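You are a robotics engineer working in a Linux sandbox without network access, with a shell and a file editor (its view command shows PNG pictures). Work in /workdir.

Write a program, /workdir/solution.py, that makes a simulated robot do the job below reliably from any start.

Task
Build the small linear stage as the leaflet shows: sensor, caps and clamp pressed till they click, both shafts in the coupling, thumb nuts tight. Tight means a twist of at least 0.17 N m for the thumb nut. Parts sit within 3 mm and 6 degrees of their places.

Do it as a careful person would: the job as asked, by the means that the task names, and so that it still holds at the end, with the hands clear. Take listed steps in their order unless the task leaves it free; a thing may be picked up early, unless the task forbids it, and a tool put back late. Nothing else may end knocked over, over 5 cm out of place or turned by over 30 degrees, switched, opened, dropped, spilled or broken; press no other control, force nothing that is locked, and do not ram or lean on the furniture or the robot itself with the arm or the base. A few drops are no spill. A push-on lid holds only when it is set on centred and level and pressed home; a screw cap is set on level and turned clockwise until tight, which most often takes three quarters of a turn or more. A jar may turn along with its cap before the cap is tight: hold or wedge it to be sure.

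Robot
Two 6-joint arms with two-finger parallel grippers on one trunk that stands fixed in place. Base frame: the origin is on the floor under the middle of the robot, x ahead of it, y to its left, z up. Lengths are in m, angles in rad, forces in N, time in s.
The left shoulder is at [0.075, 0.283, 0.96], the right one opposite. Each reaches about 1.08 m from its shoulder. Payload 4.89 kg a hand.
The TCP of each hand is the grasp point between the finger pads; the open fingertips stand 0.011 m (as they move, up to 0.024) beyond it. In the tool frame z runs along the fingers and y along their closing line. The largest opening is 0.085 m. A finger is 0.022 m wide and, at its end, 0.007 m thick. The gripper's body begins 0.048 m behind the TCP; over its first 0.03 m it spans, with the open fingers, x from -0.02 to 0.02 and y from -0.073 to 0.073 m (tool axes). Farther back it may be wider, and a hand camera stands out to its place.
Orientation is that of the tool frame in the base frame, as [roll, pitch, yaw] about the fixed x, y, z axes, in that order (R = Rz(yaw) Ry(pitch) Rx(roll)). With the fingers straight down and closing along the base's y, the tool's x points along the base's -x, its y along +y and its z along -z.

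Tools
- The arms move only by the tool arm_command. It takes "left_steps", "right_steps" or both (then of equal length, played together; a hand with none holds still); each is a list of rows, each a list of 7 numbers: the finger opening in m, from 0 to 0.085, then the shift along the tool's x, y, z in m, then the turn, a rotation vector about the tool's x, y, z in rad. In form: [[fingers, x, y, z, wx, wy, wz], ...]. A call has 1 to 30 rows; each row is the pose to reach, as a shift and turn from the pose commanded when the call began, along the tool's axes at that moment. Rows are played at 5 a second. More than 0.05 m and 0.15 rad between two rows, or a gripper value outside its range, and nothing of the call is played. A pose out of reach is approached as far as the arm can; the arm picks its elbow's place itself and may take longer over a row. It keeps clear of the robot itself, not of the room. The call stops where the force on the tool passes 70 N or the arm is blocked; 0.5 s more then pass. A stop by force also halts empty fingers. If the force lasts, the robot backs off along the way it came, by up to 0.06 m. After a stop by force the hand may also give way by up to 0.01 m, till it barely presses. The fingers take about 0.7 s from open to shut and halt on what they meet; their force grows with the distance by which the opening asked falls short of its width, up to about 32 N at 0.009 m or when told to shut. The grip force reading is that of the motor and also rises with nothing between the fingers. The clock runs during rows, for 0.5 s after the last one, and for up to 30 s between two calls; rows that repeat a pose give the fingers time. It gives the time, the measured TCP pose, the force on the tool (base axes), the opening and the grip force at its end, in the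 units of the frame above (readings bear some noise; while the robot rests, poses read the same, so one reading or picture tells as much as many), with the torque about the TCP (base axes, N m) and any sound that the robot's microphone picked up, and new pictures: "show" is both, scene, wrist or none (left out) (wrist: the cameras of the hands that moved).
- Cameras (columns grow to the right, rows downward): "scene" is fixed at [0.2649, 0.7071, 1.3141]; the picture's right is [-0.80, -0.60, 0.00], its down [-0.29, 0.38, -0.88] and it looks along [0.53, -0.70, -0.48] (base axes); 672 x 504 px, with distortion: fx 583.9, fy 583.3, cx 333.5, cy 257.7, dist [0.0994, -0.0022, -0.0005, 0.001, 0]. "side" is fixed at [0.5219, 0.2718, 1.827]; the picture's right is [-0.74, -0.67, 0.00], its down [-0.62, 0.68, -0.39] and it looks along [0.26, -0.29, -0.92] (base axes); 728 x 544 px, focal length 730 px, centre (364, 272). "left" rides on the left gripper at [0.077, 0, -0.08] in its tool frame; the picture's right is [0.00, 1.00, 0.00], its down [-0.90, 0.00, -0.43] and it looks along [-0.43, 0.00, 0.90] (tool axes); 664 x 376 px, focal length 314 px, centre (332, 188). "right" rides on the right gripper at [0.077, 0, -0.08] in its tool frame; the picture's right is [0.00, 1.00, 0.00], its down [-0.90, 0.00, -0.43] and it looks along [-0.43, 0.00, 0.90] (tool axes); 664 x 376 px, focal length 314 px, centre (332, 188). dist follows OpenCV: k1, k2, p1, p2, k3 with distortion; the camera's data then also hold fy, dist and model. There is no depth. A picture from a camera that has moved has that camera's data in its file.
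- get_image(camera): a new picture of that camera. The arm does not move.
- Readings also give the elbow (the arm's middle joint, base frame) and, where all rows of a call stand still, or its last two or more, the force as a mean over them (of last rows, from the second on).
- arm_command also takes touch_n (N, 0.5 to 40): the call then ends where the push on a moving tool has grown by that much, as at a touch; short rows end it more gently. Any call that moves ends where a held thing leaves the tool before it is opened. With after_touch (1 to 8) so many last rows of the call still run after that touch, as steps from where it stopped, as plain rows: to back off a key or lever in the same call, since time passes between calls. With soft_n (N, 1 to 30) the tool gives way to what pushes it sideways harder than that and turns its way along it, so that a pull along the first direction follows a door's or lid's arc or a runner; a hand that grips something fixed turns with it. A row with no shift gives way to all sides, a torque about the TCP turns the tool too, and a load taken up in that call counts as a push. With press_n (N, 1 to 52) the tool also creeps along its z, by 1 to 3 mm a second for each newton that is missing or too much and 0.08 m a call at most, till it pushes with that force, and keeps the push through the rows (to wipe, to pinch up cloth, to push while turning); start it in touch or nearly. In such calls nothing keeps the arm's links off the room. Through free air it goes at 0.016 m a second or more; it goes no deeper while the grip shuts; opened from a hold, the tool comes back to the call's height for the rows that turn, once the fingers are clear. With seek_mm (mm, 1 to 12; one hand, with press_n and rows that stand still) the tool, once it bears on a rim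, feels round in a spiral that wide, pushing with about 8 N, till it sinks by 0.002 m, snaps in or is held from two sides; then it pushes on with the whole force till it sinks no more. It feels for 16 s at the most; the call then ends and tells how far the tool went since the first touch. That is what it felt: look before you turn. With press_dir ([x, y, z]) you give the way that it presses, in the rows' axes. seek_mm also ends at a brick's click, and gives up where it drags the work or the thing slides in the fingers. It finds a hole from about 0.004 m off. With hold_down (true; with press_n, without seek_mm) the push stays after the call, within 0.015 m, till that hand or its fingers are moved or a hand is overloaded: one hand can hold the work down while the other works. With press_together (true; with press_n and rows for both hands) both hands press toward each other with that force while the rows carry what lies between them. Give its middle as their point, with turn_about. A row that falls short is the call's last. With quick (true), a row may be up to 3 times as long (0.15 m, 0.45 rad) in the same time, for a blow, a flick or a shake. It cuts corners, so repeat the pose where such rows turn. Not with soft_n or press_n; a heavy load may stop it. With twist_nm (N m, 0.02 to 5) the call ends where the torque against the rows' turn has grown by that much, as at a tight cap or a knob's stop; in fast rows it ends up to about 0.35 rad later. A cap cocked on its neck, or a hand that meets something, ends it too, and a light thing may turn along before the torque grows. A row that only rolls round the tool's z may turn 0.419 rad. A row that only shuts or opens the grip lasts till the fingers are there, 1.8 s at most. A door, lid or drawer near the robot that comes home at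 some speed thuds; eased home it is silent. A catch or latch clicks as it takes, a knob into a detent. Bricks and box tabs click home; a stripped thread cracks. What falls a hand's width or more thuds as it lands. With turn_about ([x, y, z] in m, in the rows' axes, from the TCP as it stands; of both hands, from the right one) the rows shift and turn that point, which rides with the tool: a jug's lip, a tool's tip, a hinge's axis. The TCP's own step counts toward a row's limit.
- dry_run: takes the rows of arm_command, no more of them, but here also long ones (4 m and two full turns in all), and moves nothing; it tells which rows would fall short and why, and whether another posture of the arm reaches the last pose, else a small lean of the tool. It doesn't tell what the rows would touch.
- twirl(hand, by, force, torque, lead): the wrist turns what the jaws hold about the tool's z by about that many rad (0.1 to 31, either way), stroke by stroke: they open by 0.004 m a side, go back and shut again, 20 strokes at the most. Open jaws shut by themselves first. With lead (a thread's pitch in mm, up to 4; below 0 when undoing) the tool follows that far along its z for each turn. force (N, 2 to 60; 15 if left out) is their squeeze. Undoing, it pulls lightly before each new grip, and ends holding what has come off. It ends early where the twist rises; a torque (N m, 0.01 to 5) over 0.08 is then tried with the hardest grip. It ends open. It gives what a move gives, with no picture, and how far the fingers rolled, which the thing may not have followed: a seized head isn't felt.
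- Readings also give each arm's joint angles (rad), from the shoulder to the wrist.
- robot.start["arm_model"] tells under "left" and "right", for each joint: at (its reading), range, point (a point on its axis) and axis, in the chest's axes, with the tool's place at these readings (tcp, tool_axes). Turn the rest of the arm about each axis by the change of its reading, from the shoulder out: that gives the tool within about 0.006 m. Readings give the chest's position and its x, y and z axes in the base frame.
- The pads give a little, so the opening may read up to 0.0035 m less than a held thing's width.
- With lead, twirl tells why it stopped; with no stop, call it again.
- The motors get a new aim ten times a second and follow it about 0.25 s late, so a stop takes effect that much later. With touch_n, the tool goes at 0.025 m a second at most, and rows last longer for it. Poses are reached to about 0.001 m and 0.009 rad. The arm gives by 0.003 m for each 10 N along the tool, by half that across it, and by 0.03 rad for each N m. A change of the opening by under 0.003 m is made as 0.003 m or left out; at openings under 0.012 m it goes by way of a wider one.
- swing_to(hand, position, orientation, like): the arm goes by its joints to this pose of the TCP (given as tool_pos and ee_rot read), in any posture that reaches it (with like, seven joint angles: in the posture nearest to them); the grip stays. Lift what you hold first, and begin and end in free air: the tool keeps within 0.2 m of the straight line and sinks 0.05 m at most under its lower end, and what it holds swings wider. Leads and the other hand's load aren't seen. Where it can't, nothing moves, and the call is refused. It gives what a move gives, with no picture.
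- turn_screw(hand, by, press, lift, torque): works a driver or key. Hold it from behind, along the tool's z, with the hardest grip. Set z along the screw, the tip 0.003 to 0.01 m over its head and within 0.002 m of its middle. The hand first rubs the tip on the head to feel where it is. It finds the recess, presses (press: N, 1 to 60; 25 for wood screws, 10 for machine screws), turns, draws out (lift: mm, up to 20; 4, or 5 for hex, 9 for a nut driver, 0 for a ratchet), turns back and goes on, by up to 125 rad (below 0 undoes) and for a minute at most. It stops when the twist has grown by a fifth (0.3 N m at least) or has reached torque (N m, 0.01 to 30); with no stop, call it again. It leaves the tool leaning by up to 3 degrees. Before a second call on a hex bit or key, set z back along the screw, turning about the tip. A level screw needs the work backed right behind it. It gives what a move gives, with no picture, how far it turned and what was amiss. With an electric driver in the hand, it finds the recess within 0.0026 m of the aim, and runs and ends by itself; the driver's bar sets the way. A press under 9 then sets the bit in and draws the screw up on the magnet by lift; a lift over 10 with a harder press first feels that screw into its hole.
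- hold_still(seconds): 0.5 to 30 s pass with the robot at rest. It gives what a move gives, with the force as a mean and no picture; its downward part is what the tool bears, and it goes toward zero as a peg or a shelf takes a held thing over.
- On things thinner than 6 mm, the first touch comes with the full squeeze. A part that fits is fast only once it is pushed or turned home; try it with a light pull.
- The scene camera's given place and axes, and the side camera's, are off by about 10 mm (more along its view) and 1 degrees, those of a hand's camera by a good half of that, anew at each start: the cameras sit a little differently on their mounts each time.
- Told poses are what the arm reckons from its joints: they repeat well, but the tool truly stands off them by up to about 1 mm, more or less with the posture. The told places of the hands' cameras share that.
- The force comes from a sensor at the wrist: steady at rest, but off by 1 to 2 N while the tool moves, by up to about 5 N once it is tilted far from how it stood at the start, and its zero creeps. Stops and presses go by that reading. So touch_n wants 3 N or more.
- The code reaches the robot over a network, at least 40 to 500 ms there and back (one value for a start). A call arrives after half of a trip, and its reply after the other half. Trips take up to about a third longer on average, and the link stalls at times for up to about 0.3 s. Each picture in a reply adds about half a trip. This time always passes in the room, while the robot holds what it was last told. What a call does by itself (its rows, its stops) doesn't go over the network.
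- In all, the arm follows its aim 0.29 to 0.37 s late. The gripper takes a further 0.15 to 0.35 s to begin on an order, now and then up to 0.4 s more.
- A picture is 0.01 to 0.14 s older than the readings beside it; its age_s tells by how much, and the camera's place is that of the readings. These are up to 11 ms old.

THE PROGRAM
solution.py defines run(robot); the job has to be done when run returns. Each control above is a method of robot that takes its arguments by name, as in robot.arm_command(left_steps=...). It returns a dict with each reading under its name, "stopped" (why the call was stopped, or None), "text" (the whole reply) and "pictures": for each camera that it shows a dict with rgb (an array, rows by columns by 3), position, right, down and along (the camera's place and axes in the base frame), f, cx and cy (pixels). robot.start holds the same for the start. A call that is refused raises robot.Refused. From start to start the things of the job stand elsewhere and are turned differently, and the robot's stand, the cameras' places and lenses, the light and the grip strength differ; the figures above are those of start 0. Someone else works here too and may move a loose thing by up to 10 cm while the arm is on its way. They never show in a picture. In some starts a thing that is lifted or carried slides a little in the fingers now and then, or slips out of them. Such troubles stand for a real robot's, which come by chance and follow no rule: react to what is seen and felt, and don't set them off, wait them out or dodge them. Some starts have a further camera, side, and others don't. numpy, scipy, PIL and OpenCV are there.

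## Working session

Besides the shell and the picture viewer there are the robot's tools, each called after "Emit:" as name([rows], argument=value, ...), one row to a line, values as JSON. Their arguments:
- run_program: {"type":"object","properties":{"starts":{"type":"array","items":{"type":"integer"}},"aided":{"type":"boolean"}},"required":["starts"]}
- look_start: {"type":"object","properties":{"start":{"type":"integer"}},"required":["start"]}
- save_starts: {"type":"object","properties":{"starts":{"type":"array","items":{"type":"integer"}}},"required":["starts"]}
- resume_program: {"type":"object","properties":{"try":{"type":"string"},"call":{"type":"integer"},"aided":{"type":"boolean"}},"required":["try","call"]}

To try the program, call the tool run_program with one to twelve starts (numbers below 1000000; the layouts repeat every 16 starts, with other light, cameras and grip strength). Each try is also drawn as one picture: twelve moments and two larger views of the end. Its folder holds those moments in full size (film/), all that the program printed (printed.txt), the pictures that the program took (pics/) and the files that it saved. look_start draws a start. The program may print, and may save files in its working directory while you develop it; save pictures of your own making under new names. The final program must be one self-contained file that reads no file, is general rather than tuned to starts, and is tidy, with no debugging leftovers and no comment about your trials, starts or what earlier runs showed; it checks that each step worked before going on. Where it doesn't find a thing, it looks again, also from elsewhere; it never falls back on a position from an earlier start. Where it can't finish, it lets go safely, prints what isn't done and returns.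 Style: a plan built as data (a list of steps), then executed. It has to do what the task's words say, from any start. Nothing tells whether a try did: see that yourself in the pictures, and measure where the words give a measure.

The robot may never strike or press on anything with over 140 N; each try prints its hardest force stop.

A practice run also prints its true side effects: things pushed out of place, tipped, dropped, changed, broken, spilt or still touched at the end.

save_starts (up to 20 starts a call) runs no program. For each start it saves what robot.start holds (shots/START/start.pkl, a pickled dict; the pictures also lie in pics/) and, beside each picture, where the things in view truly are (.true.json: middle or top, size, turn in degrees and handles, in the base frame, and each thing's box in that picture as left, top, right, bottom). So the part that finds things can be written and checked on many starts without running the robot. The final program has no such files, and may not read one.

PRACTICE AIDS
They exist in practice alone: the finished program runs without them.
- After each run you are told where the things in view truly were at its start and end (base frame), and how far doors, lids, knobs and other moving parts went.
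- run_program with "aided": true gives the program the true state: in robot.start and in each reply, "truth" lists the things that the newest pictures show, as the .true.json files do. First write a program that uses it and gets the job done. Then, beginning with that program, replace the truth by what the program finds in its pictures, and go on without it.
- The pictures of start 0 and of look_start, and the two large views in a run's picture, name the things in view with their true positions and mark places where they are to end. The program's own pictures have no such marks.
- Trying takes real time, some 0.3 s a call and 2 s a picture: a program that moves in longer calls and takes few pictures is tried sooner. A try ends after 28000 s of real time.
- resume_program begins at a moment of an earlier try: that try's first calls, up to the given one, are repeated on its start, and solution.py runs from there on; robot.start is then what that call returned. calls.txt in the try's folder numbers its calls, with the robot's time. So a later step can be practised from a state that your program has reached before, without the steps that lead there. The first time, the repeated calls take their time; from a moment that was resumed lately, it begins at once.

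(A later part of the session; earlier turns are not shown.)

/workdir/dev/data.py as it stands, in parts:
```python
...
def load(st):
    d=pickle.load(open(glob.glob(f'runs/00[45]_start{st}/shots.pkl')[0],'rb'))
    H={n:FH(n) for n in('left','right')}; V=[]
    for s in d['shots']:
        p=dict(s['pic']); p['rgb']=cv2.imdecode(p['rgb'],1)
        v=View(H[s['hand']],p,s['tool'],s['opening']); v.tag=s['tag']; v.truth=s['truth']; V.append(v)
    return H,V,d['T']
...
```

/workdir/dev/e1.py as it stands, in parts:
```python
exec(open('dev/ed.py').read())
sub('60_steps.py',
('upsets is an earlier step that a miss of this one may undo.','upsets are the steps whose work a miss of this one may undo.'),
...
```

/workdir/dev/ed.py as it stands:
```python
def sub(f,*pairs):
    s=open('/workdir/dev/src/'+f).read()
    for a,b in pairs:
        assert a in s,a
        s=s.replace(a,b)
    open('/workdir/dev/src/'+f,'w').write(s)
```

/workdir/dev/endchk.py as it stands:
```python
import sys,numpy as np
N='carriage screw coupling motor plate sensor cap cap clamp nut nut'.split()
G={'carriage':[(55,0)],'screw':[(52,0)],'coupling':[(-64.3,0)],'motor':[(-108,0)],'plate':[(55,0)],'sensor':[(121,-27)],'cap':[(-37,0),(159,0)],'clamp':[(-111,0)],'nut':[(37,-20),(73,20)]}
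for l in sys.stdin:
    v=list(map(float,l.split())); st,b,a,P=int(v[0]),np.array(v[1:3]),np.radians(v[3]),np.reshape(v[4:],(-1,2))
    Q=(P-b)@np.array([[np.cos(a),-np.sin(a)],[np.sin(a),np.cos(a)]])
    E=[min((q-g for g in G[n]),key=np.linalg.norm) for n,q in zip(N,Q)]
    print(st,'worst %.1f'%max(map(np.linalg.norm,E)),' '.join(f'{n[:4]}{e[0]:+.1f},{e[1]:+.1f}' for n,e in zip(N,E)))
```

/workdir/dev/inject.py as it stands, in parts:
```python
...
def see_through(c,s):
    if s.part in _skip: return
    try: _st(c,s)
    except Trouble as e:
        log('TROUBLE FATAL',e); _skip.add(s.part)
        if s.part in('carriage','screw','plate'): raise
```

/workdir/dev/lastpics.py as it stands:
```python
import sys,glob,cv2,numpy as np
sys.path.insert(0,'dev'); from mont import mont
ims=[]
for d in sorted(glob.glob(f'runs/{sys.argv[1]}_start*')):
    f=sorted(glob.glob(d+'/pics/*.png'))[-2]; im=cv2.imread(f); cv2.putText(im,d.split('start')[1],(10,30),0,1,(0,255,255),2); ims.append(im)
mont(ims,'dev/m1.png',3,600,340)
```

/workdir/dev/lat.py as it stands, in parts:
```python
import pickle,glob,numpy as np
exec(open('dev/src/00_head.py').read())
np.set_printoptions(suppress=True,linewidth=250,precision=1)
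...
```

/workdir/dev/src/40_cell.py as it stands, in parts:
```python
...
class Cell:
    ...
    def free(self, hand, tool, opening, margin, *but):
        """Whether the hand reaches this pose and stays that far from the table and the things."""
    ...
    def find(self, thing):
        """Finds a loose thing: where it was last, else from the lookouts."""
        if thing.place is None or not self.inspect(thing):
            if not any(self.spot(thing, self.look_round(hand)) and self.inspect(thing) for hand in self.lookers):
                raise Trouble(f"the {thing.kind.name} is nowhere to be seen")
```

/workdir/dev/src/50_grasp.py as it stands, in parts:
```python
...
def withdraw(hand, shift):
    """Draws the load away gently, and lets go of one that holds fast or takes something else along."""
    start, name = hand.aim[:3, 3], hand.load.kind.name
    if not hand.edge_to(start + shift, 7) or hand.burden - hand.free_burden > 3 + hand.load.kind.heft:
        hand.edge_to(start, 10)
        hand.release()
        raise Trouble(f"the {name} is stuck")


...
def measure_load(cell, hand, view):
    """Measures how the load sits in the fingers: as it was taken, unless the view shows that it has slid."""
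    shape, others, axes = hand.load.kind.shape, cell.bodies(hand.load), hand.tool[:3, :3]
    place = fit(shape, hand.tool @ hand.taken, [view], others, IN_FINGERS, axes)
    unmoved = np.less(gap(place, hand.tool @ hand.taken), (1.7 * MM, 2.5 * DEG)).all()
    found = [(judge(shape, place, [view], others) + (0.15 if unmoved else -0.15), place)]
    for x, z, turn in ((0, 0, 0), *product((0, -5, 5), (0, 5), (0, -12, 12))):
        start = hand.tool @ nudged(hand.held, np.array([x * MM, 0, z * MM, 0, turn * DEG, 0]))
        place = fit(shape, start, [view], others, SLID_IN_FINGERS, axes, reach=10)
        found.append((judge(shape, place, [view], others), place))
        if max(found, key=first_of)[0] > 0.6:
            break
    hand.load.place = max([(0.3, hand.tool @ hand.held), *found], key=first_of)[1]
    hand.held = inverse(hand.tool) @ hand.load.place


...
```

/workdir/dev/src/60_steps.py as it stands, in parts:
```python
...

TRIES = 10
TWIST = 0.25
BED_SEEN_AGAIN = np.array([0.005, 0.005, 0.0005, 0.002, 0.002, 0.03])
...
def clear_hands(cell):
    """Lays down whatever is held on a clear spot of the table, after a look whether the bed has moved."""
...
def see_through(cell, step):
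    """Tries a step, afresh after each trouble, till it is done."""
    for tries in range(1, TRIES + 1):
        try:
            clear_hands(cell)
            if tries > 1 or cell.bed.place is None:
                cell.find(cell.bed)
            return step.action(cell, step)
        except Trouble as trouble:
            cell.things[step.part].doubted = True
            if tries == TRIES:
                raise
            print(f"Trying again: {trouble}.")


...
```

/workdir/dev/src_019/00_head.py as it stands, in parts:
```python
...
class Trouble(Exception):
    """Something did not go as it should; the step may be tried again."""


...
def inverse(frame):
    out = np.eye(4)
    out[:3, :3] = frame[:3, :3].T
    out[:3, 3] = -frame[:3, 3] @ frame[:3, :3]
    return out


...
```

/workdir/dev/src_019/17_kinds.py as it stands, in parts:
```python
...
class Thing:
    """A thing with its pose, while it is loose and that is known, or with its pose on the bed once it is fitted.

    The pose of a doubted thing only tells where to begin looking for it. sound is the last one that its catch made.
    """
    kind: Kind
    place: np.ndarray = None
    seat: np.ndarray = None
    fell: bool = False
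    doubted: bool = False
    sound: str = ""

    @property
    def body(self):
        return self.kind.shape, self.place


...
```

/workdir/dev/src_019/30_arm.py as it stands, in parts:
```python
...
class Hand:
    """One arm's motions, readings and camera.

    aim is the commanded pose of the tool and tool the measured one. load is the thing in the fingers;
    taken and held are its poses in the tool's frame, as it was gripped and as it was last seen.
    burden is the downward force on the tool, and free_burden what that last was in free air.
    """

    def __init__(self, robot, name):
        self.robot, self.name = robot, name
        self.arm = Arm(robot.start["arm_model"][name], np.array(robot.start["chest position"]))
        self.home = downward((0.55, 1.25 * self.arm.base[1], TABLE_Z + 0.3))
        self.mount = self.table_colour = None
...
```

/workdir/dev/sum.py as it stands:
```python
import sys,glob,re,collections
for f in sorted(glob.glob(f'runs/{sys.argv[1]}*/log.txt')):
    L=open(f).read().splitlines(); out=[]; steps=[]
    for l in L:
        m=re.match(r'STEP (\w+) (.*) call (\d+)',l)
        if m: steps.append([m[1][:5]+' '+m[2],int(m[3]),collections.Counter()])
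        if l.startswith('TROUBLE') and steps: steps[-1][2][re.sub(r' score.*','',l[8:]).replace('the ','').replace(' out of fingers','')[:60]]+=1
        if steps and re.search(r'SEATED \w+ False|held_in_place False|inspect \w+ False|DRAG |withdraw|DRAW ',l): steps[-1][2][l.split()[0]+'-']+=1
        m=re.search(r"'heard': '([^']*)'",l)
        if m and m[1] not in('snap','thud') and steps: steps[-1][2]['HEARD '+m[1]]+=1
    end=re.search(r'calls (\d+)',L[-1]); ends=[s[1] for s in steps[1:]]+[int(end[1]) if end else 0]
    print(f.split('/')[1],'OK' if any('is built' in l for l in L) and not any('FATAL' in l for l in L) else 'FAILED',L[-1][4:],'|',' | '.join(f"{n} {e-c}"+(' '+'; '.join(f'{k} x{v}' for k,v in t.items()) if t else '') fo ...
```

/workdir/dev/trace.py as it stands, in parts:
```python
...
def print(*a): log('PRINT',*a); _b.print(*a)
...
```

```bash
cd /workdir && cp -r dev/src dev/src_024 && cat > /tmp/e.py <<'EOF'
import sys; sys.path.insert(0,'dev')
from ed import sub
sub('00_head.py',('''    """Something did not go as it should; the step may be tried again."""
''','''    """Something did not go as it should; the step may be tried again. tries is how many of them this uses up."""
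    tries = 1


class Stuck(Trouble):
    """A part does not come free. It is not to be tugged at often."""
    tries = 3
'''))
sub('17_kinds.py',('''    The pose of a doubted thing only tells where to begin looking for it. sound is the last one that its catch made.
''','''    The pose of a doubted thing only tells where to begin looking for it. sound is the last one that its catch made,
    and tries is how many are left for fitting it.
'''),('''    sound: str = ""
''','''    sound: str = ""
    tries: int = 12
'''))
sub('30_arm.py',('''taken and held are its poses in the tool's frame, as it was gripped and as it was last seen.''',
'''taken and held are its poses in the tool's frame: as it was gripped or has plainly slid, and as it was last seen.'''))
sub('50_grasp.py',('''raise Trouble(f"the {name} is stuck")''','''raise Stuck(f"the {name} is stuck")'''),
('''    hand.load.place = max([(0.3, hand.tool @ hand.held), *found], key=first_of)[1]
    hand.held = inverse(hand.tool) @ hand.load.place
''','''    score, hand.load.place = max([(0.3, hand.tool @ hand.held), *found], key=first_of)
    hand.held = inverse(hand.tool) @ hand.load.place
    if score > max(found[0][0], 0.6):
        hand.taken = hand.held
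'''))
sub('60_steps.py',('''TRIES = 10
''',''),
('''    """Tries a step, afresh after each trouble, till it is done."""
    for tries in range(1, TRIES + 1):
        try:
            clear_hands(cell)
            if tries > 1 or cell.bed.place is None:
                cell.find(cell.bed)
            return step.action(cell, step)
        except Trouble as trouble:
            cell.things[step.part].doubted = True
            if tries == TRIES:
                raise
            print(f"Trying again: {trouble}.")
''','''    """Tries a step, afresh after each trouble, till it is done or its part has no tries left."""
    thing, afresh = cell.things[step.part], cell.bed.place is None
    while True:
        try:
            clear_hands(cell)
            if afresh:
                cell.find(cell.bed)
            return step.action(cell, step)
        except Trouble as trouble:
            thing.doubted = afresh = True
            thing.tries -= trouble.tries
            if thing.tries <= 0:
                raise RuntimeError(trouble) from trouble
            print(f"Trying again: {trouble}.")
'''))
EOF
python3 /tmp/e.py && sed -i 's/except Trouble as e:/except RuntimeError as e:/' dev/inject.py && sh dev/mk.sh && grep -c stuck runs/0{17,18,19,20}*/log.txt | grep -v ':0'
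```

```text
runs/018_start85/log.txt:5
runs/018_start93/log.txt:1
```

```bash
cd /workdir && python3 dev/sum.py 018_start85; python3 dev/sum.py 018_start93; python3 dev/sum.py 019; python3 dev/sum.py 020; cat runs/02[12]*/printed.txt | sort | uniq -c | sort -rn | head -20
```

```text
018_start85 FAILED cpu 288 calls 798 pics 223 | click sensor 205 sensor slipped x4; HEARD pop x1 | click second cap 299 cap slipped x3; HEARD pop x1; second cap does not click this way up x1; HEARD thud, thud x1; inspect- x7; cap is stuck x5; withdraw- x3; cap is nowhere to be seen x1; FATAL cap is nowhere to be seen x1 | slide coupling 31 coupling slipped x1
018_start93 FAILED cpu 180 calls 226 pics 74 | click sensor 207 sensor slipped x3; sensor is stuck x1; HEARD pop x1; right arm was stopped: stopped in row 4 (right hand): force  x1; inspect- x3; bed is nowhere to be seen x1; withdraw- x1; left hand finds no free way x4; FATAL left hand finds no free way x1 | set_o carriage 1 left hand finds no free way x11; FATAL left hand finds no free way x1
019_start100 OK cpu 143 calls 387 pics 111 | click first cap 93 DRAG- x4; no hand gets at cap x4 | set_o plate 45 plate slipped x1 | start second nut 25 nut is no longer where it was x1
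019_start101 OK cpu 103 calls 394 pics 97 | 
019_start102 OK cpu 90 calls 292 pics 78 | 
019_start103 OK cpu 93 calls 313 pics 83 | 
019_start104 OK cpu 97 calls 318 pics 83 | 
019_start105 OK cpu 88 calls 296 pics 79 | 
019_start106 OK cpu 96 calls 322 pics 85 | 
019_start107 OK cpu 107 calls 393 pics 101 | click sensor 100
019_start108 OK cpu 99 calls 314 pics 85 | set_o plate 50 plate slipped x1
019_start109 OK cpu 93 calls 291 pics 79 | 
019_start110 OK cpu 89 calls 321 pics 84 | 
019_start111 OK cpu 98 calls 322 pics 85 | slide motor 32 DRAW- x1
020_start100 OK cpu 29 calls 80 pics 23 | click first cap 43 DRAG- x1
     23 The linear stage is built.
      8 Trying again: there is no free place to look from.
      2 Trying again: the plate slipped out of the fingers.
      1 Trying again: the screw is no longer where it was.
      1 Trying again: the nut slipped out of the fingers.
      1 Trying again: the hand cannot bring the motor to its place as it holds it.
      1 Trying again: the fingers did not close on the nut as they should.
      1 Trying again: the coupling slipped out of the fingers.
      1 Trying again: the cap slipped out of the fingers.
      1 Stopped: there is no free place to look from. Not done: motor (slide_on), coupling (true_up), motor (true_up), clamp (click_in), carriage (true_up), plate (set_on), first nut (start_thread), first nut (tighten), plate (true_up), second nut (start_thread), second nut (tighten), plate (true_up), coupling (true_up)
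```

```bash
cd /workdir && cat dev/src/*.py > solution.py && python3 -c "compile(open('solution.py').read(),'s','exec')" && (python3 -m pyflakes solution.py 2>&1 | head) ; awk 'length>125{print FILENAME": "FNR": "length}' solution.py; python3 - <<'EOF'
import re,ast,collections
s=open('/workdir/solution.py').read()
c=collections.Counter(re.findall(r'[A-Za-z_]\w*',s))
t=ast.parse(s)
names=set()
for n in ast.walk(t):
    if isinstance(n,(ast.FunctionDef,ast.ClassDef)): names.add(n.name)
    if isinstance(n,ast.Name) and isinstance(n.ctx,ast.Store): names.add(n.id)
    if isinstance(n,ast.Attribute) and isinstance(n.ctx,ast.Store): names.add(n.attr)
    if isinstance(n,ast.alias): names.add(n.asname or n.name)
    if isinstance(n,ast.arg): names.add(n.arg)
print([n for n in names if c[n]<2])
print([l for l in s.splitlines() if re.search(r'\b(open\(|truth|start \d|run \d|trial|debug)',l)])
EOF
```

```text
python3.13: No module named pyflakes
solution.py: 683: 129
solution.py: 808: 129
solution.py: 944: 126
solution.py: 1180: 126
solution.py: 1215: 127
solution.py: 1481: 128
[]
[]
```

Emit:
run_program(starts=[6010,6011,6012,6013,6014,6015,6016,6017,6018,6019,6020,6026])

```text
start 6010: the program ran to its end; ended at 1028 s after 344 calls; force stops 0; side effects: none; picture: runs/025_start6010/film.png
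truly, at the start (base frame, m): stage bed middle [0.885, -0.2, 0.778], turned -90.0 degrees; small carriage middle [0.766, -0.455, 0.767], turned 62.0 degrees; lead screw middle [0.749, -0.259, 0.751], turned -80.0 degrees; shaft coupling middle [0.85, 0.106, 0.757], turned 162.0 degrees; stepper motor middle [0.782, -0.06, 0.761], turned -65.0 degrees; stage plate middle [0.873, 0.2, 0.761], turned -116.0 degrees; limit sensor middle [0.978, -0.459, 0.755], turned 162.0 degrees; bearing cap middle [0.922, -0.493, 0.748], turned -68.0 degrees; bearing cap middle [0.97, -0.302, 0.748], turned -52.0 degrees; motor clamp middle [0.991, 0.13, 0.748], turned -11.0 degrees; thumb nut middle [0.812, -0.342, 0.749], turned 175.0 degrees; thumb nut middle [0.869, -0.639, 0.749], turned 8.0 degrees
truly, at the end (base frame, m): stage bed middle [0.885, -0.2, 0.778], turned -90.0 degrees; small carriage middle [0.885, -0.255, 0.787], turned 91.0 degrees; lead screw middle [0.885, -0.252, 0.786], turned -90.0 degrees; shaft coupling middle [0.885, -0.136, 0.785], turned 0.0 degrees; stepper motor middle [0.885, -0.092, 0.786], turned -89.0 degrees; stage plate middle [0.885, -0.255, 0.803], turned -90.0 degrees; limit sensor middle [0.858, -0.321, 0.775], turned 90.0 degrees; bearing cap middle [0.885, -0.359, 0.799], turned -90.0 degrees; bearing cap middle [0.885, -0.163, 0.799], turned -90.0 degrees; motor clamp middle [0.885, -0.089, 0.815], turned -90.0 degrees; thumb nut middle [0.865, -0.238, 0.817], turned -98.0 degrees; thumb nut middle [0.905, -0.273, 0.817], turned 118.0 degrees
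Trying again: the motor is no longer where it was.
The linear stage is built.

start 6011: the program ran to its end; ended at 1097 s after 346 calls; force stops 0; side effects: none; picture: runs/025_start6011/film.png
truly, at the start (base frame, m): stage bed middle [0.846, -0.091, 0.778], turned -90.0 degrees; small carriage middle [0.827, -0.445, 0.767], turned -124.0 degrees; lead screw middle [0.733, -0.117, 0.751], turned 109.0 degrees; shaft coupling middle [0.855, 0.152, 0.757], turned -170.0 degrees; stepper motor middle [0.709, 0.089, 0.761], turned 57.0 degrees; stage plate middle [0.832, 0.246, 0.761], turned -88.0 degrees; limit sensor middle [0.959, -0.21, 0.755], turned -45.0 degrees; bearing cap middle [0.741, -0.269, 0.748], turned 44.0 degrees; bearing cap middle [0.664, -0.461, 0.748], turned 64.0 degrees; motor clamp middle [0.938, 0.169, 0.748], turned -169.0 degrees; thumb nut middle [0.924, -0.295, 0.749], turned -145.0 degrees; thumb nut middle [1.07, -0.364, 0.749], turned -98.0 degrees
truly, at the end (base frame, m): stage bed middle [0.846, -0.09, 0.778], turned -90.0 degrees; small carriage middle [0.846, -0.147, 0.787], turned -89.0 degrees; lead screw middle [0.847, -0.143, 0.786], turned -90.0 degrees; shaft coupling middle [0.846, -0.026, 0.785], turned 180.0 degrees; stepper motor middle [0.846, 0.018, 0.786], turned -90.0 degrees; stage plate middle [0.846, -0.147, 0.803], turned 91.0 degrees; limit sensor middle [0.82, -0.212, 0.775], turned -90.0 degrees; bearing cap middle [0.846, -0.053, 0.799], turned 90.0 degrees; bearing cap middle [0.847, -0.249, 0.799], turned 90.0 degrees; motor clamp middle [0.846, 0.021, 0.815], turned -90.0 degrees; thumb nut middle [0.867, -0.164, 0.817], turned 126.0 degrees; thumb nut middle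 [0.826, -0.129, 0.817], turned -26.0 degrees
Trying again: the nut slipped out of the fingers.
The linear stage is built.

start 6012: the program ran to its end; ended at 1132 s after 371 calls; force stops 0; side effects: none; picture: runs/025_start6012/film.png
truly, at the start (base frame, m): stage bed middle [0.865, -0.152, 0.778], turned -89.0 degrees; small carriage middle [0.897, -0.443, 0.767], turned -171.0 degrees; lead screw middle [0.762, -0.144, 0.751], turned -106.0 degrees; shaft coupling middle [0.902, 0.242, 0.757], turned 171.0 degrees; stepper motor middle [0.721, 0.235, 0.761], turned -80.0 degrees; stage plate middle [0.911, 0.339, 0.761], turned -107.0 degrees; limit sensor middle [0.665, 0.022, 0.755], turned 175.0 degrees; bearing cap middle [0.951, -0.118, 0.748], turned 102.0 degrees; bearing cap middle [0.74, -0.304, 0.748], turned 33.0 degrees; motor clamp middle [0.875, 0.108, 0.748], turned -31.0 degrees; thumb nut middle [0.681, -0.285, 0.749], turned -2.0 degrees; thumb nut middle [0.942, -0.513, 0.749], turned 61.0 degrees; parts rest middle [0.898, 0.296, 0.748], turned -107.0 degrees
truly, at the end (base frame, m): stage bed middle [0.865, -0.152, 0.778], turned -89.0 degrees; small carriage middle [0.867, -0.208, 0.787], turned -88.0 degrees; lead screw middle [0.867, -0.205, 0.786], turned -89.0 degrees; shaft coupling middle [0.864, -0.089, 0.785], turned 0.0 degrees; stepper motor middle [0.863, -0.043, 0.786], turned -89.0 degrees; stage plate middle [0.866, -0.209, 0.803], turned -88.0 degrees; limit sensor middle [0.841, -0.274, 0.775], turned 91.0 degrees; bearing cap middle [0.869, -0.311, 0.799], turned 91.0 degrees; bearing cap middle [0.865, -0.115, 0.799], turned 92.0 degrees; motor clamp middle [0.863, -0.041,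 0.815], turned -89.0 degrees; thumb nut middle [0.846, -0.191, 0.817], turned 120.0 degrees; thumb nut middle [0.887, -0.226, 0.817], turned 154.0 degrees
Trying again: the coupling slipped out of the fingers.
Trying again: the fingers did not close on the clamp as they should.
Trying again: the nut slipped out of the fingers.
The linear stage is built.

start 6013: the program ran to its end; ended at 911 s after 294 calls; force stops 0; side effects: none; picture: runs/025_start6013/film.png
truly, at the start (base frame, m): stage bed middle [0.836, -0.019, 0.778], turned -90.0 degrees; small carriage middle [0.885, -0.487, 0.767], turned -26.0 degrees; lead screw middle [0.7, -0.037, 0.751], turned 90.0 degrees; shaft coupling middle [0.835, 0.274, 0.757], turned -175.0 degrees; stepper motor middle [0.711, 0.334, 0.761], turned 95.0 degrees; stage plate middle [0.819, 0.37, 0.761], turned -93.0 degrees; limit sensor middle [0.642, -0.275, 0.755], turned 167.0 degrees; bearing cap middle [0.952, -0.316, 0.748], turned 44.0 degrees; bearing cap middle [0.812, -0.254, 0.748], turned -161.0 degrees; motor clamp middle [0.928, 0.058, 0.748], turned -35.0 degrees; thumb nut middle [0.762, -0.139, 0.749], turned 43.0 degrees; thumb nut middle [0.679, -0.234, 0.749], turned -151.0 degrees; parts rest middle [0.817, 0.325, 0.748], turned -93.0 degrees
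truly, at the end (base frame, m): stage bed middle [0.836, -0.019, 0.778], turned -90.0 degrees; small carriage middle [0.836, -0.075, 0.787], turned -89.0 degrees; lead screw middle [0.836, -0.072, 0.786], turned -90.0 degrees; shaft coupling middle [0.837, 0.044, 0.785], turned -180.0 degrees; stepper motor middle [0.837, 0.089, 0.786], turned -90.0 degrees; stage plate middle [0.836, -0.075, 0.803], turned -89.0 degrees; limit sensor middle [0.809, -0.14, 0.775], turned 90.0 degrees; bearing cap middle [0.836, -0.178, 0.799], turned 90.0 degrees; bearing cap middle [0.836, 0.018, 0.799], turned -90.0 degrees; motor clamp middle [0.837, 0.092, 0.815], turned -90.0 degrees; thumb nut middle [0.856, -0.093, 0.817], turned 122.0 degrees; thumb nut middle [0.816, -0.057, 0.817], turned -59.0 degrees; parts rest middle [0.817, 0.325, 0.748], turned -93.0 degrees
The linear stage is built.

start 6014: the program ran to its end; ended at 1044 s after 332 calls; force stops 0; side effects: none; picture: runs/025_start6014/film.png
truly, at the start (base frame, m): stage bed middle [0.806, -0.201, 0.778], turned -85.0 degrees; small carriage middle [0.898, -0.531, 0.767], turned 154.0 degrees; lead screw middle [0.709, -0.241, 0.751], turned -95.0 degrees; shaft coupling middle [1.023, 0.088, 0.757], turned -150.0 degrees; stepper motor middle [0.628, -0.305, 0.761], turned 112.0 degrees; stage plate middle [0.969, 0.168, 0.761], turned -68.0 degrees; limit sensor middle [0.901, -0.348, 0.755], turned 99.0 degrees; bearing cap middle [0.794, -0.533, 0.748], turned 138.0 degrees; bearing cap middle [0.938, -0.389, 0.748], turned -124.0 degrees; motor clamp middle [0.799, 0.202, 0.748], turned -33.0 degrees; thumb nut middle [0.977, -0.492, 0.749], turned 124.0 degrees; thumb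 nut middle [0.698, -0.436, 0.749], turned 141.0 degrees
truly, at the end (base frame, m): stage bed middle [0.806, -0.201, 0.778], turned -85.0 degrees; small carriage middle [0.811, -0.257, 0.787], turned 96.0 degrees; lead screw middle [0.811, -0.254, 0.786], turned -85.0 degrees; shaft coupling middle [0.8, -0.138, 0.785], turned 4.0 degrees; stepper motor middle [0.796, -0.093, 0.786], turned -85.0 degrees; stage plate middle [0.811, -0.256, 0.803], turned -84.0 degrees; limit sensor middle [0.791, -0.324, 0.775], turned 95.0 degrees; bearing cap middle [0.803, -0.164, 0.799], turned 95.0 degrees; bearing cap middle [0.821, -0.359, 0.799], turned -85.0 degrees; motor clamp middle [0.796, -0.091, 0.815], turned -85.0 degrees; thumb nut middle [0.833, -0.273, 0.817], turned -129.0 degrees; thumb nut middle [0.79, -0.241, 0.817], turned -106.0 degrees
Trying again: the coupling is no longer where it was.
The linear stage is built.

start 6015: the program ran to its end; ended at 1009 s after 324 calls; force stops 0; side effects: none; picture: runs/025_start6015/film.png
truly, at the start (base frame, m): stage bed middle [0.865, 0.027, 0.778], turned -119.0 degrees; small carriage middle [0.844, -0.374, 0.767], turned -85.0 degrees; lead screw middle [0.66, -0.114, 0.751], turned 91.0 degrees; shaft coupling middle [0.851, 0.297, 0.757], turned 162.0 degrees; stepper motor middle [0.696, 0.332, 0.761], turned 164.0 degrees; stage plate middle [0.875, 0.391, 0.761], turned -116.0 degrees; limit sensor middle [0.98, -0.31, 0.755], turned -30.0 degrees; bearing cap middle [0.848, -0.473, 0.748], turned 152.0 degrees; bearing cap middle [1.041, -0.413, 0.748], turned 101.0 degrees; motor clamp middle [0.659, 0.126, 0.748], turned -157.0 degrees; thumb nut middle [0.899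, -0.235, 0.749], turned 111.0 degrees; thumb nut middle [0.912, -0.329, 0.749], turned -107.0 degrees; parts rest middle [0.855, 0.351, 0.748], turned -116.0 degrees
truly, at the end (base frame, m): stage bed middle [0.833, 0.029, 0.778], turned -119.0 degrees; small carriage middle [0.807, -0.02, 0.787], turned -118.0 degrees; lead screw middle [0.808, -0.017, 0.786], turned -119.0 degrees; shaft coupling middle [0.865, 0.085, 0.785], turned 152.0 degrees; stepper motor middle [0.885, 0.123, 0.786], turned -119.0 degrees; stage plate middle [0.807, -0.019, 0.803], turned -118.0 degrees; limit sensor middle [0.751, -0.064, 0.775], turned 61.0 degrees; bearing cap middle [0.851, 0.061, 0.799], turned 61.0 degrees; bearing cap middle [0.757, -0.111, 0.799], turned 61.0 degrees; motor clamp middle [0.887, 0.126, 0.815], turned -119.0 degrees; thumb nut middle [0.816, -0.045, 0.817], turned -156.0 degrees; thumb nut middle [0.797, 0.006, 0.817], turned -12.0 degrees
The linear stage is built.

start 6016: the program ran to its end; ended at 1115 s after 300 calls; force stops 0; side effects: none; picture: runs/025_start6016/film.png
truly, at the start (base frame, m): stage bed middle [0.881, -0.032, 0.778], turned -92.0 degrees; small carriage middle [0.889, -0.509, 0.767], turned 44.0 degrees; lead screw middle [0.781, 0.061, 0.751], turned 82.0 degrees; shaft coupling middle [0.97, 0.284, 0.757], turned -145.0 degrees; stepper motor middle [0.686, -0.052, 0.761], turned -79.0 degrees; stage plate middle [0.909, 0.36, 0.761], turned -63.0 degrees; limit sensor middle [0.686, -0.186, 0.755], turned -38.0 degrees; bearing cap middle [0.773, -0.226, 0.748], turned 75.0 degrees; bearing cap middle [1.015, -0.392, 0.748], turned 55.0 degrees; motor clamp middle [0.707, 0.045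, 0.748], turned 10.0 degrees; thumb nut middle [0.839, -0.4, 0.749], turned 75.0 degrees; thumb nut middle [0.721, -0.432, 0.749], turned 19.0 degrees
truly, at the end (base frame, m): stage bed middle [0.881, -0.032, 0.778], turned -92.0 degrees; small carriage middle [0.88, -0.087, 0.787], turned 89.0 degrees; lead screw middle [0.88, -0.084, 0.786], turned -92.0 degrees; shaft coupling middle [0.883, 0.033, 0.785], turned -2.0 degrees; stepper motor middle [0.885, 0.076, 0.786], turned -92.0 degrees; stage plate middle [0.879, -0.087, 0.803], turned 89.0 degrees; limit sensor middle [0.851, -0.153, 0.775], turned -92.0 degrees; bearing cap middle [0.877, -0.191, 0.799], turned 88.0 degrees; bearing cap middle [0.883, 0.005, 0.799], turned 88.0 degrees; motor clamp middle [0.885, 0.078, 0.815], turned 88.0 degrees; thumb nut middle [0.899, -0.105, 0.817], turned -171.0 degrees; thumb nut middle [0.86, -0.069, 0.817], turned 130.0 degrees
Trying again: the coupling slipped out of the fingers.
The linear stage is built.

start 6017: the program ran to its end; ended at 1002 s after 285 calls; force stops 0; side effects: none; picture: runs/025_start6017/film.png
truly, at the start (base frame, m): stage bed middle [0.817, 0.039, 0.778], turned -79.0 degrees; small carriage middle [0.747, -0.19, 0.767], turned 23.0 degrees; lead screw middle [0.674, 0.23, 0.751], turned -86.0 degrees; shaft coupling middle [0.938, 0.306, 0.757], turned -155.0 degrees; stepper motor middle [0.767, 0.318, 0.761], turned -102.0 degrees; stage plate middle [0.891, 0.39, 0.761], turned -73.0 degrees; limit sensor middle [0.888, -0.362, 0.755], turned -163.0 degrees; bearing cap middle [0.952, -0.191, 0.748], turned 31.0 degrees; bearing cap middle [0.801, -0.352, 0.748], turned 125.0 degrees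; motor clamp middle [0.957, 0.028, 0.748], turned -69.0 degrees; thumb nut middle [0.757, -0.296, 0.749], turned 139.0 degrees; thumb nut middle [0.698, -0.071, 0.749], turned 116.0 degrees; parts rest middle [0.904, 0.347, 0.748], turned -73.0 degrees
truly, at the end (base frame, m): stage bed middle [0.818, 0.039, 0.778], turned -79.0 degrees; small carriage middle [0.828, -0.014, 0.787], turned 101.0 degrees; lead screw middle [0.827, -0.011, 0.786], turned -79.0 degrees; shaft coupling middle [0.806, 0.102, 0.785], turned -170.0 degrees; stepper motor middle [0.798, 0.145, 0.786], turned -80.0 degrees; stage plate middle [0.827, -0.014, 0.803], turned -79.0 degrees; limit sensor middle [0.813, -0.085, 0.775], turned -80.0 degrees; bearing cap middle [0.847, -0.117, 0.799], turned 100.0 degrees; bearing cap middle [0.811, 0.076, 0.799], turned 101.0 degrees; motor clamp middle [0.797, 0.148, 0.815], turned 100.0 degrees; thumb nut middle [0.804, 0.0, 0.817], turned -105.0 degrees; thumb nut middle [0.851, -0.028, 0.817], turned -163.0 degrees
The linear stage is built.

start 6018: the program ran to its end; ended at 1142 s after 367 calls; force stops 0; side effects: none; picture: runs/025_start6018/film.png
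truly, at the start (base frame, m): stage bed middle [0.834, -0.014, 0.778], turned -88.0 degrees; small carriage middle [0.698, -0.275, 0.767], turned 10.0 degrees; lead screw middle [0.734, -0.017, 0.751], turned -85.0 degrees; shaft coupling middle [0.854, 0.285, 0.757], turned -162.0 degrees; stepper motor middle [0.669, -0.041, 0.761], turned 92.0 degrees; stage plate middle [0.818, 0.375, 0.761], turned -80.0 degrees; limit sensor middle [0.868, -0.261, 0.755], turned -84.0 degrees; bearing cap middle [0.988, -0.373, 0.748], turned 154.0 degrees; bearing cap middle [0.653, -0.142, 0.748], turned -151.0 degrees; motor clamp middle [0.65, 0.116, 0.748], turned -14.0 degrees; thumb nut middle [1.082, -0.312, 0.749], turned 148.0 degrees; thumb nut middle [0.731, -0.182, 0.749], turned -63.0 degrees; parts rest middle [0.826, 0.331, 0.748], turned -80.0 degrees
truly, at the end (base frame, m): stage bed middle [0.834, -0.014, 0.778], turned -88.0 degrees; small carriage middle [0.835, -0.07, 0.787], turned 92.0 degrees; lead screw middle [0.835, -0.067, 0.786], turned -88.0 degrees; shaft coupling middle [0.832, 0.05, 0.785], turned 2.0 degrees; stepper motor middle [0.83, 0.094, 0.786], turned -88.0 degrees; stage plate middle [0.835, -0.07, 0.803], turned 92.0 degrees; limit sensor middle [0.81, -0.136, 0.775], turned -88.0 degrees; bearing cap middle [0.839, -0.173, 0.799], turned 92.0 degrees; bearing cap middle [0.833, 0.023, 0.799], turned -88.0 degrees; motor clamp middle [0.83, 0.097, 0.815], turned 92.0 degrees; thumb nut middle [0.856, -0.087, 0.817], turned -27.0 degrees; thumb nut middle [0.815, -0.053, 0.817], turned 32.0 degrees; parts rest middle [0.826, 0.331, 0.748], turned -80.0 degrees
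Trying again: the sensor slipped out of the fingers.
Trying again: the cap slipped out of the fingers.
Trying again: the coupling slipped out of the fingers.
Trying again: the nut slipped out of the fingers.
The linear stage is built.

start 6019: the program ran to its end; ended at 918 s after 290 calls; force stops 0; side effects: none; picture: runs/025_start6019/film.png
truly, at the start (base frame, m): stage bed middle [0.817, 0.014, 0.778], turned -89.0 degrees; small carriage middle [0.665, -0.047, 0.767], turned -151.0 degrees; lead screw middle [0.672, 0.118, 0.751], turned 121.0 degrees; shaft coupling middle [0.954, 0.308, 0.757], turned -151.0 degrees; stepper motor middle [0.722, 0.295, 0.761], turned -154.0 degrees; stage plate middle [0.902, 0.39, 0.761], turned -69.0 degrees; limit sensor middle [0.755, -0.281, 0.755], turned 130.0 degrees; bearing cap middle [0.671, -0.17, 0.748], turned 97.0 degrees; bearing cap middle [0.799, -0.317, 0.748], turned 85.0 degrees; motor clamp middle [0.918, -0.098, 0.748], turned 145.0 degrees; thumb nut middle [0.86, -0.356, 0.749], turned -44.0 degrees; thumb nut middle [0.796, -0.241, 0.749], turned 176.0 degrees
truly, at the end (base frame, m): stage bed middle [0.817, 0.014, 0.778], turned -89.0 degrees; small carriage middle [0.818, -0.041, 0.787], turned -88.0 degrees; lead screw middle [0.818, -0.038, 0.786], turned -89.0 degrees; shaft coupling middle [0.816, 0.078, 0.785], turned -179.0 degrees; stepper motor middle [0.815, 0.122, 0.786], turned -89.0 degrees; stage plate middle [0.818, -0.041, 0.803], turned -88.0 degrees; limit sensor middle [0.792, -0.108, 0.775], turned 91.0 degrees; bearing cap middle [0.82, -0.145, 0.799], turned 91.0 degrees; bearing cap middle [0.816, 0.051, 0.799], turned 91.0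 degrees; motor clamp middle [0.815, 0.125, 0.815], turned 91.0 degrees; thumb nut middle [0.838, -0.059, 0.817], turned 52.0 degrees; thumb nut middle [0.797, -0.024, 0.817], turned -95.0 degrees
The linear stage is built.

start 6020: the program ran to its end; ended at 1234 s after 388 calls; force stops 0; side effects: none; picture: runs/025_start6020/film.png
truly, at the start (base frame, m): stage bed middle [0.813, -0.058, 0.778], turned -88.0 degrees; small carriage middle [0.661, -0.487, 0.767], turned -63.0 degrees; lead screw middle [0.677, 0.03, 0.751], turned -112.0 degrees; shaft coupling middle [0.94, 0.22, 0.757], turned -175.0 degrees; stepper motor middle [0.717, 0.206, 0.761], turned 176.0 degrees; stage plate middle [0.925, 0.316, 0.761], turned -93.0 degrees; limit sensor middle [0.729, -0.215, 0.755], turned 80.0 degrees; bearing cap middle [0.938, -0.236, 0.748], turned 65.0 degrees; bearing cap middle [1.093, -0.406, 0.748], turned 90.0 degrees; motor clamp middle [0.94, 0.063, 0.748], turned 55.0 degrees; thumb nut middle [0.956, -0.309, 0.749], turned 14.0 degrees; thumb nut middle [0.686, -0.191, 0.749], turned -164.0 degrees; parts rest middle [0.922, 0.271, 0.748], turned -93.0 degrees
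truly, at the end (base frame, m): stage bed middle [0.813, -0.058, 0.778], turned -88.0 degrees; small carriage middle [0.815, -0.113, 0.787], turned -87.0 degrees; lead screw middle [0.815, -0.11, 0.786], turned -88.0 degrees; shaft coupling middle [0.81, 0.006, 0.785], turned -178.0 degrees; stepper motor middle [0.809, 0.051, 0.786], turned -88.0 degrees; stage plate middle [0.815, -0.112, 0.803], turned 93.0 degrees; limit sensor middle [0.79, -0.18, 0.775], turned 92.0 degrees; bearing cap middle [0.812, -0.021, 0.799], turned 92.0 degrees; bearing cap middle [0.819, -0.217, 0.799], turned -88.0 degrees; motor clamp middle [0.809, 0.053, 0.815], turned 92.0 degrees; thumb nut middle [0.836, -0.13, 0.817], turned 116.0 degrees; thumb nut middle [0.794, -0.096, 0.817], turned -75.0 degrees
Trying again: the cap is no longer where it was.
Trying again: the cap slipped out of the fingers.
Trying again: the second cap does not click this way up.
The linear stage is built.

start 6026: the program ran to its end; ended at 973 s after 321 calls; force stops 0; side effects: none; picture: runs/025_start6026/film.png
truly, at the start (base frame, m): stage bed middle [0.885, -0.2, 0.778], turned -90.0 degrees; small carriage middle [0.767, -0.455, 0.767], turned 62.0 degrees; lead screw middle [0.75, -0.258, 0.751], turned -80.0 degrees; shaft coupling middle [0.85, 0.106, 0.757], turned 162.0 degrees; stepper motor middle [0.782, -0.059, 0.761], turned -65.0 degrees; stage plate middle [0.873, 0.2, 0.761], turned -116.0 degrees; limit sensor middle [0.979, -0.458, 0.755], turned 162.0 degrees; bearing cap middle [0.922, -0.493, 0.748], turned -68.0 degrees; bearing cap middle [0.97, -0.302, 0.748], turned -52.0 degrees; motor clamp middle [0.991, 0.13, 0.748], turned -11.0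 degrees; thumb nut middle [0.812, -0.342, 0.749], turned 175.0 degrees; thumb nut middle [0.869, -0.639, 0.749], turned 8.0 degrees; parts rest middle [0.853, 0.16, 0.748], turned -116.0 degrees
truly, at the end (base frame, m): stage bed middle [0.885, -0.2, 0.778], turned -90.0 degrees; small carriage middle [0.885, -0.256, 0.787], turned 91.0 degrees; lead screw middle [0.885, -0.252, 0.786], turned -90.0 degrees; shaft coupling middle [0.885, -0.137, 0.785], turned 180.0 degrees; stepper motor middle [0.885, -0.091, 0.786], turned -90.0 degrees; stage plate middle [0.885, -0.256, 0.803], turned -89.0 degrees; limit sensor middle [0.858, -0.321, 0.775], turned 90.0 degrees; bearing cap middle [0.885, -0.359, 0.799], turned -90.0 degrees; bearing cap middle [0.885, -0.163, 0.799], turned -90.0 degrees; motor clamp middle [0.885, -0.089, 0.815], turned -90.0 degrees; thumb nut middle [0.865, -0.238, 0.817], turned -88.0 degrees; thumb nut middle [0.905, -0.273, 0.817], turned 122.0 degrees
Trying again: the clamp is no longer where it was.
The linear stage is built.
```

```bash
cd /workdir && cp solution.py dev/sol_025.py && python3 dev/endchk.py <<'EOF'
6010 885 -200 -90 885 -255 885 -252 885 -136 885 -92 885 -255 858 -321 885 -359 885 -163 885 -89 865 -238 905 -273
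6011 846 -90 -90 846 -147 847 -143 846 -26 846 18 846 -147 820 -212 846 -53 847 -249 846 21 867 -164 826 -129
6012 865 -152 -89 867 -208 867 -205 864 -89 863 -43 866 -209 841 -274 869 -311 865 -115 863 -41 846 -191 887 -226
6013 836 -19 -90 836 -75 836 -72 837 44 837 89 836 -75 809 -140 836 -178 836 18 837 92 856 -93 816 -57
6014 806 -201 -85 811 -257 811 -254 800 -138 796 -93 811 -256 791 -324 803 -164 821 -359 796 -91 833 -273 790 -241
6015 833 29 -119 807 -20 808 -17 865 85 885 123 807 -19 751 -64 851 61 757 -111 887 126 816 -45 797 6
6016 881 -32 -92 880 -87 880 -84 883 33 885 76 879 -87 851 -153 877 -191 883 5 885 78 899 -105 860 -69
6017 818 39 -79 828 -14 827 -11 806 102 798 145 827 -14 813 -85 847 -117 811 76 797 148 804 0 851 -28
6018 834 -14 -88 835 -70 835 -67 832 50 830 94 835 -70 810 -136 839 -173 833 23 830 97 856 -87 815 -53
6019 817 14 -89 818 -41 818 -38 816 78 815 122 818 -41 792 -108 820 -145 816 51 815 125 838 -59 797 -24
6020 813 -58 -88 815 -113 815 -110 810 6 809 51 815 -112 790 -180 812 -21 819 -217 809 53 836 -130 794 -96
6026 885 -200 -90 885 -256 885 -252 885 -137 885 -91 885 -256 858 -321 885 -359 885 -163 885 -89 865 -238 905 -273
EOF
python3 dev/lastpics.py 025
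```

```text
6010 worst 1.0 carr+0.0,-0.0 scre+0.0,-0.0 coup+0.3,+0.0 moto+0.0,+0.0 plat+0.0,-0.0 sens+0.0,-0.0 cap+0.0,-0.0 cap+0.0,+0.0 clam+0.0,+0.0 nut+1.0,-0.0 nut+0.0,-0.0
6011 worst 2.0 carr+2.0,-0.0 scre+1.0,+1.0 coup+0.3,+0.0 moto+0.0,+0.0 plat+2.0,-0.0 sens+1.0,+1.0 cap+0.0,+0.0 cap+0.0,+1.0 clam+0.0,+0.0 nut+1.0,+1.0 nut+2.0,-0.0
6012 worst 2.0 carr+1.0,+1.0 scre+1.0,+1.1 coup+1.3,+0.1 moto-1.0,-0.1 plat+2.0,+0.0 sens+0.6,+0.9 cap+0.0,+1.2 cap+0.0,+0.6 clam-0.0,-0.1 nut+1.7,+0.3 nut+1.4,+0.7
6013 worst 1.6 carr+1.0,-0.0 scre+1.0,-0.0 coup+1.3,+1.0 moto+0.0,+1.0 plat+1.0,-0.0 sens+0.0,-0.0 cap+0.0,-0.0 cap+0.0,+0.0 clam+0.0,+1.0 nut+1.0,-0.0 nut+1.0,-0.0
6014 worst 1.6 carr+1.2,+0.1 scre+1.2,+0.4 coup+1.0,-0.5 moto-0.5,-0.5 plat+0.2,+0.2 sens+0.2,+1.3 cap-0.1,+0.2 cap-0.3,+1.2 clam+0.5,-0.4 nut+1.1,+0.6 nut+1.5,+0.6
6015 worst 1.4 carr+0.5,+1.0 scre+0.4,+0.4 coup-0.2,+0.8 moto+0.6,-0.1 plat-0.4,+0.5 sens+0.1,+0.4 cap+0.3,+0.2 cap+0.3,+1.4 clam-0.0,+0.2 nut-0.0,+1.0 nut+0.6,-0.3
6016 worst 1.6 carr+0.0,+0.9 scre+0.0,+0.8 coup-0.7,-0.3 moto-0.1,+0.2 plat+0.0,-0.1 sens+1.0,+1.2 cap+0.0,+1.6 cap-0.0,+0.7 clam+0.9,+0.2 nut-0.7,+0.5 nut+0.7,+0.3
6017 worst 1.8 carr-1.1,-0.3 scre-1.2,-0.7 coup+0.2,+0.2 moto+0.1,+0.6 plat-1.3,-1.3 sens-0.2,-1.6 cap-0.3,-1.3 cap-0.7,+0.2 clam-0.0,+0.2 nut-1.4,-1.2 nut-0.9,-0.4
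6018 worst 1.4 carr+1.0,-1.0 scre+1.0,-0.9 coup+0.3,+0.2 moto-0.1,-0.2 plat+1.0,-1.0 sens+0.1,-1.2 cap+0.1,-0.6 cap-0.0,+0.3 clam-0.1,-0.1 nut+0.7,-0.6 nut+1.3,-0.3
6019 worst 0.9 carr+0.0,+0.0 scre+0.0,+0.1 coup+0.3,+0.1 moto-0.0,-0.1 plat+0.0,+0.0 sens+0.5,-0.1 cap+0.0,+0.2 cap-0.0,-0.4 clam-0.0,-0.1 nut+0.4,-0.3 nut+0.6,-0.7
6020 worst 1.1 carr+0.0,+0.1 scre+0.0,+0.2 coup+0.2,-0.8 moto-1.1,-0.2 plat-1.0,+0.1 sens+0.1,-0.2 cap-0.0,+0.3 cap+0.1,+0.4 clam-0.1,-0.1 nut-0.2,+0.5 nut+0.3,-0.3
6026 worst 1.3 carr+1.0,-0.0 scre+0.0,-0.0 coup+1.3,+0.0 moto-1.0,+0.0 plat+1.0,-0.0 sens+0.0,-0.0 cap+0.0,-0.0 cap+0.0,+0.0 clam+0.0,+0.0 nut+1.0,-0.0 nut+0.0,-0.0
```

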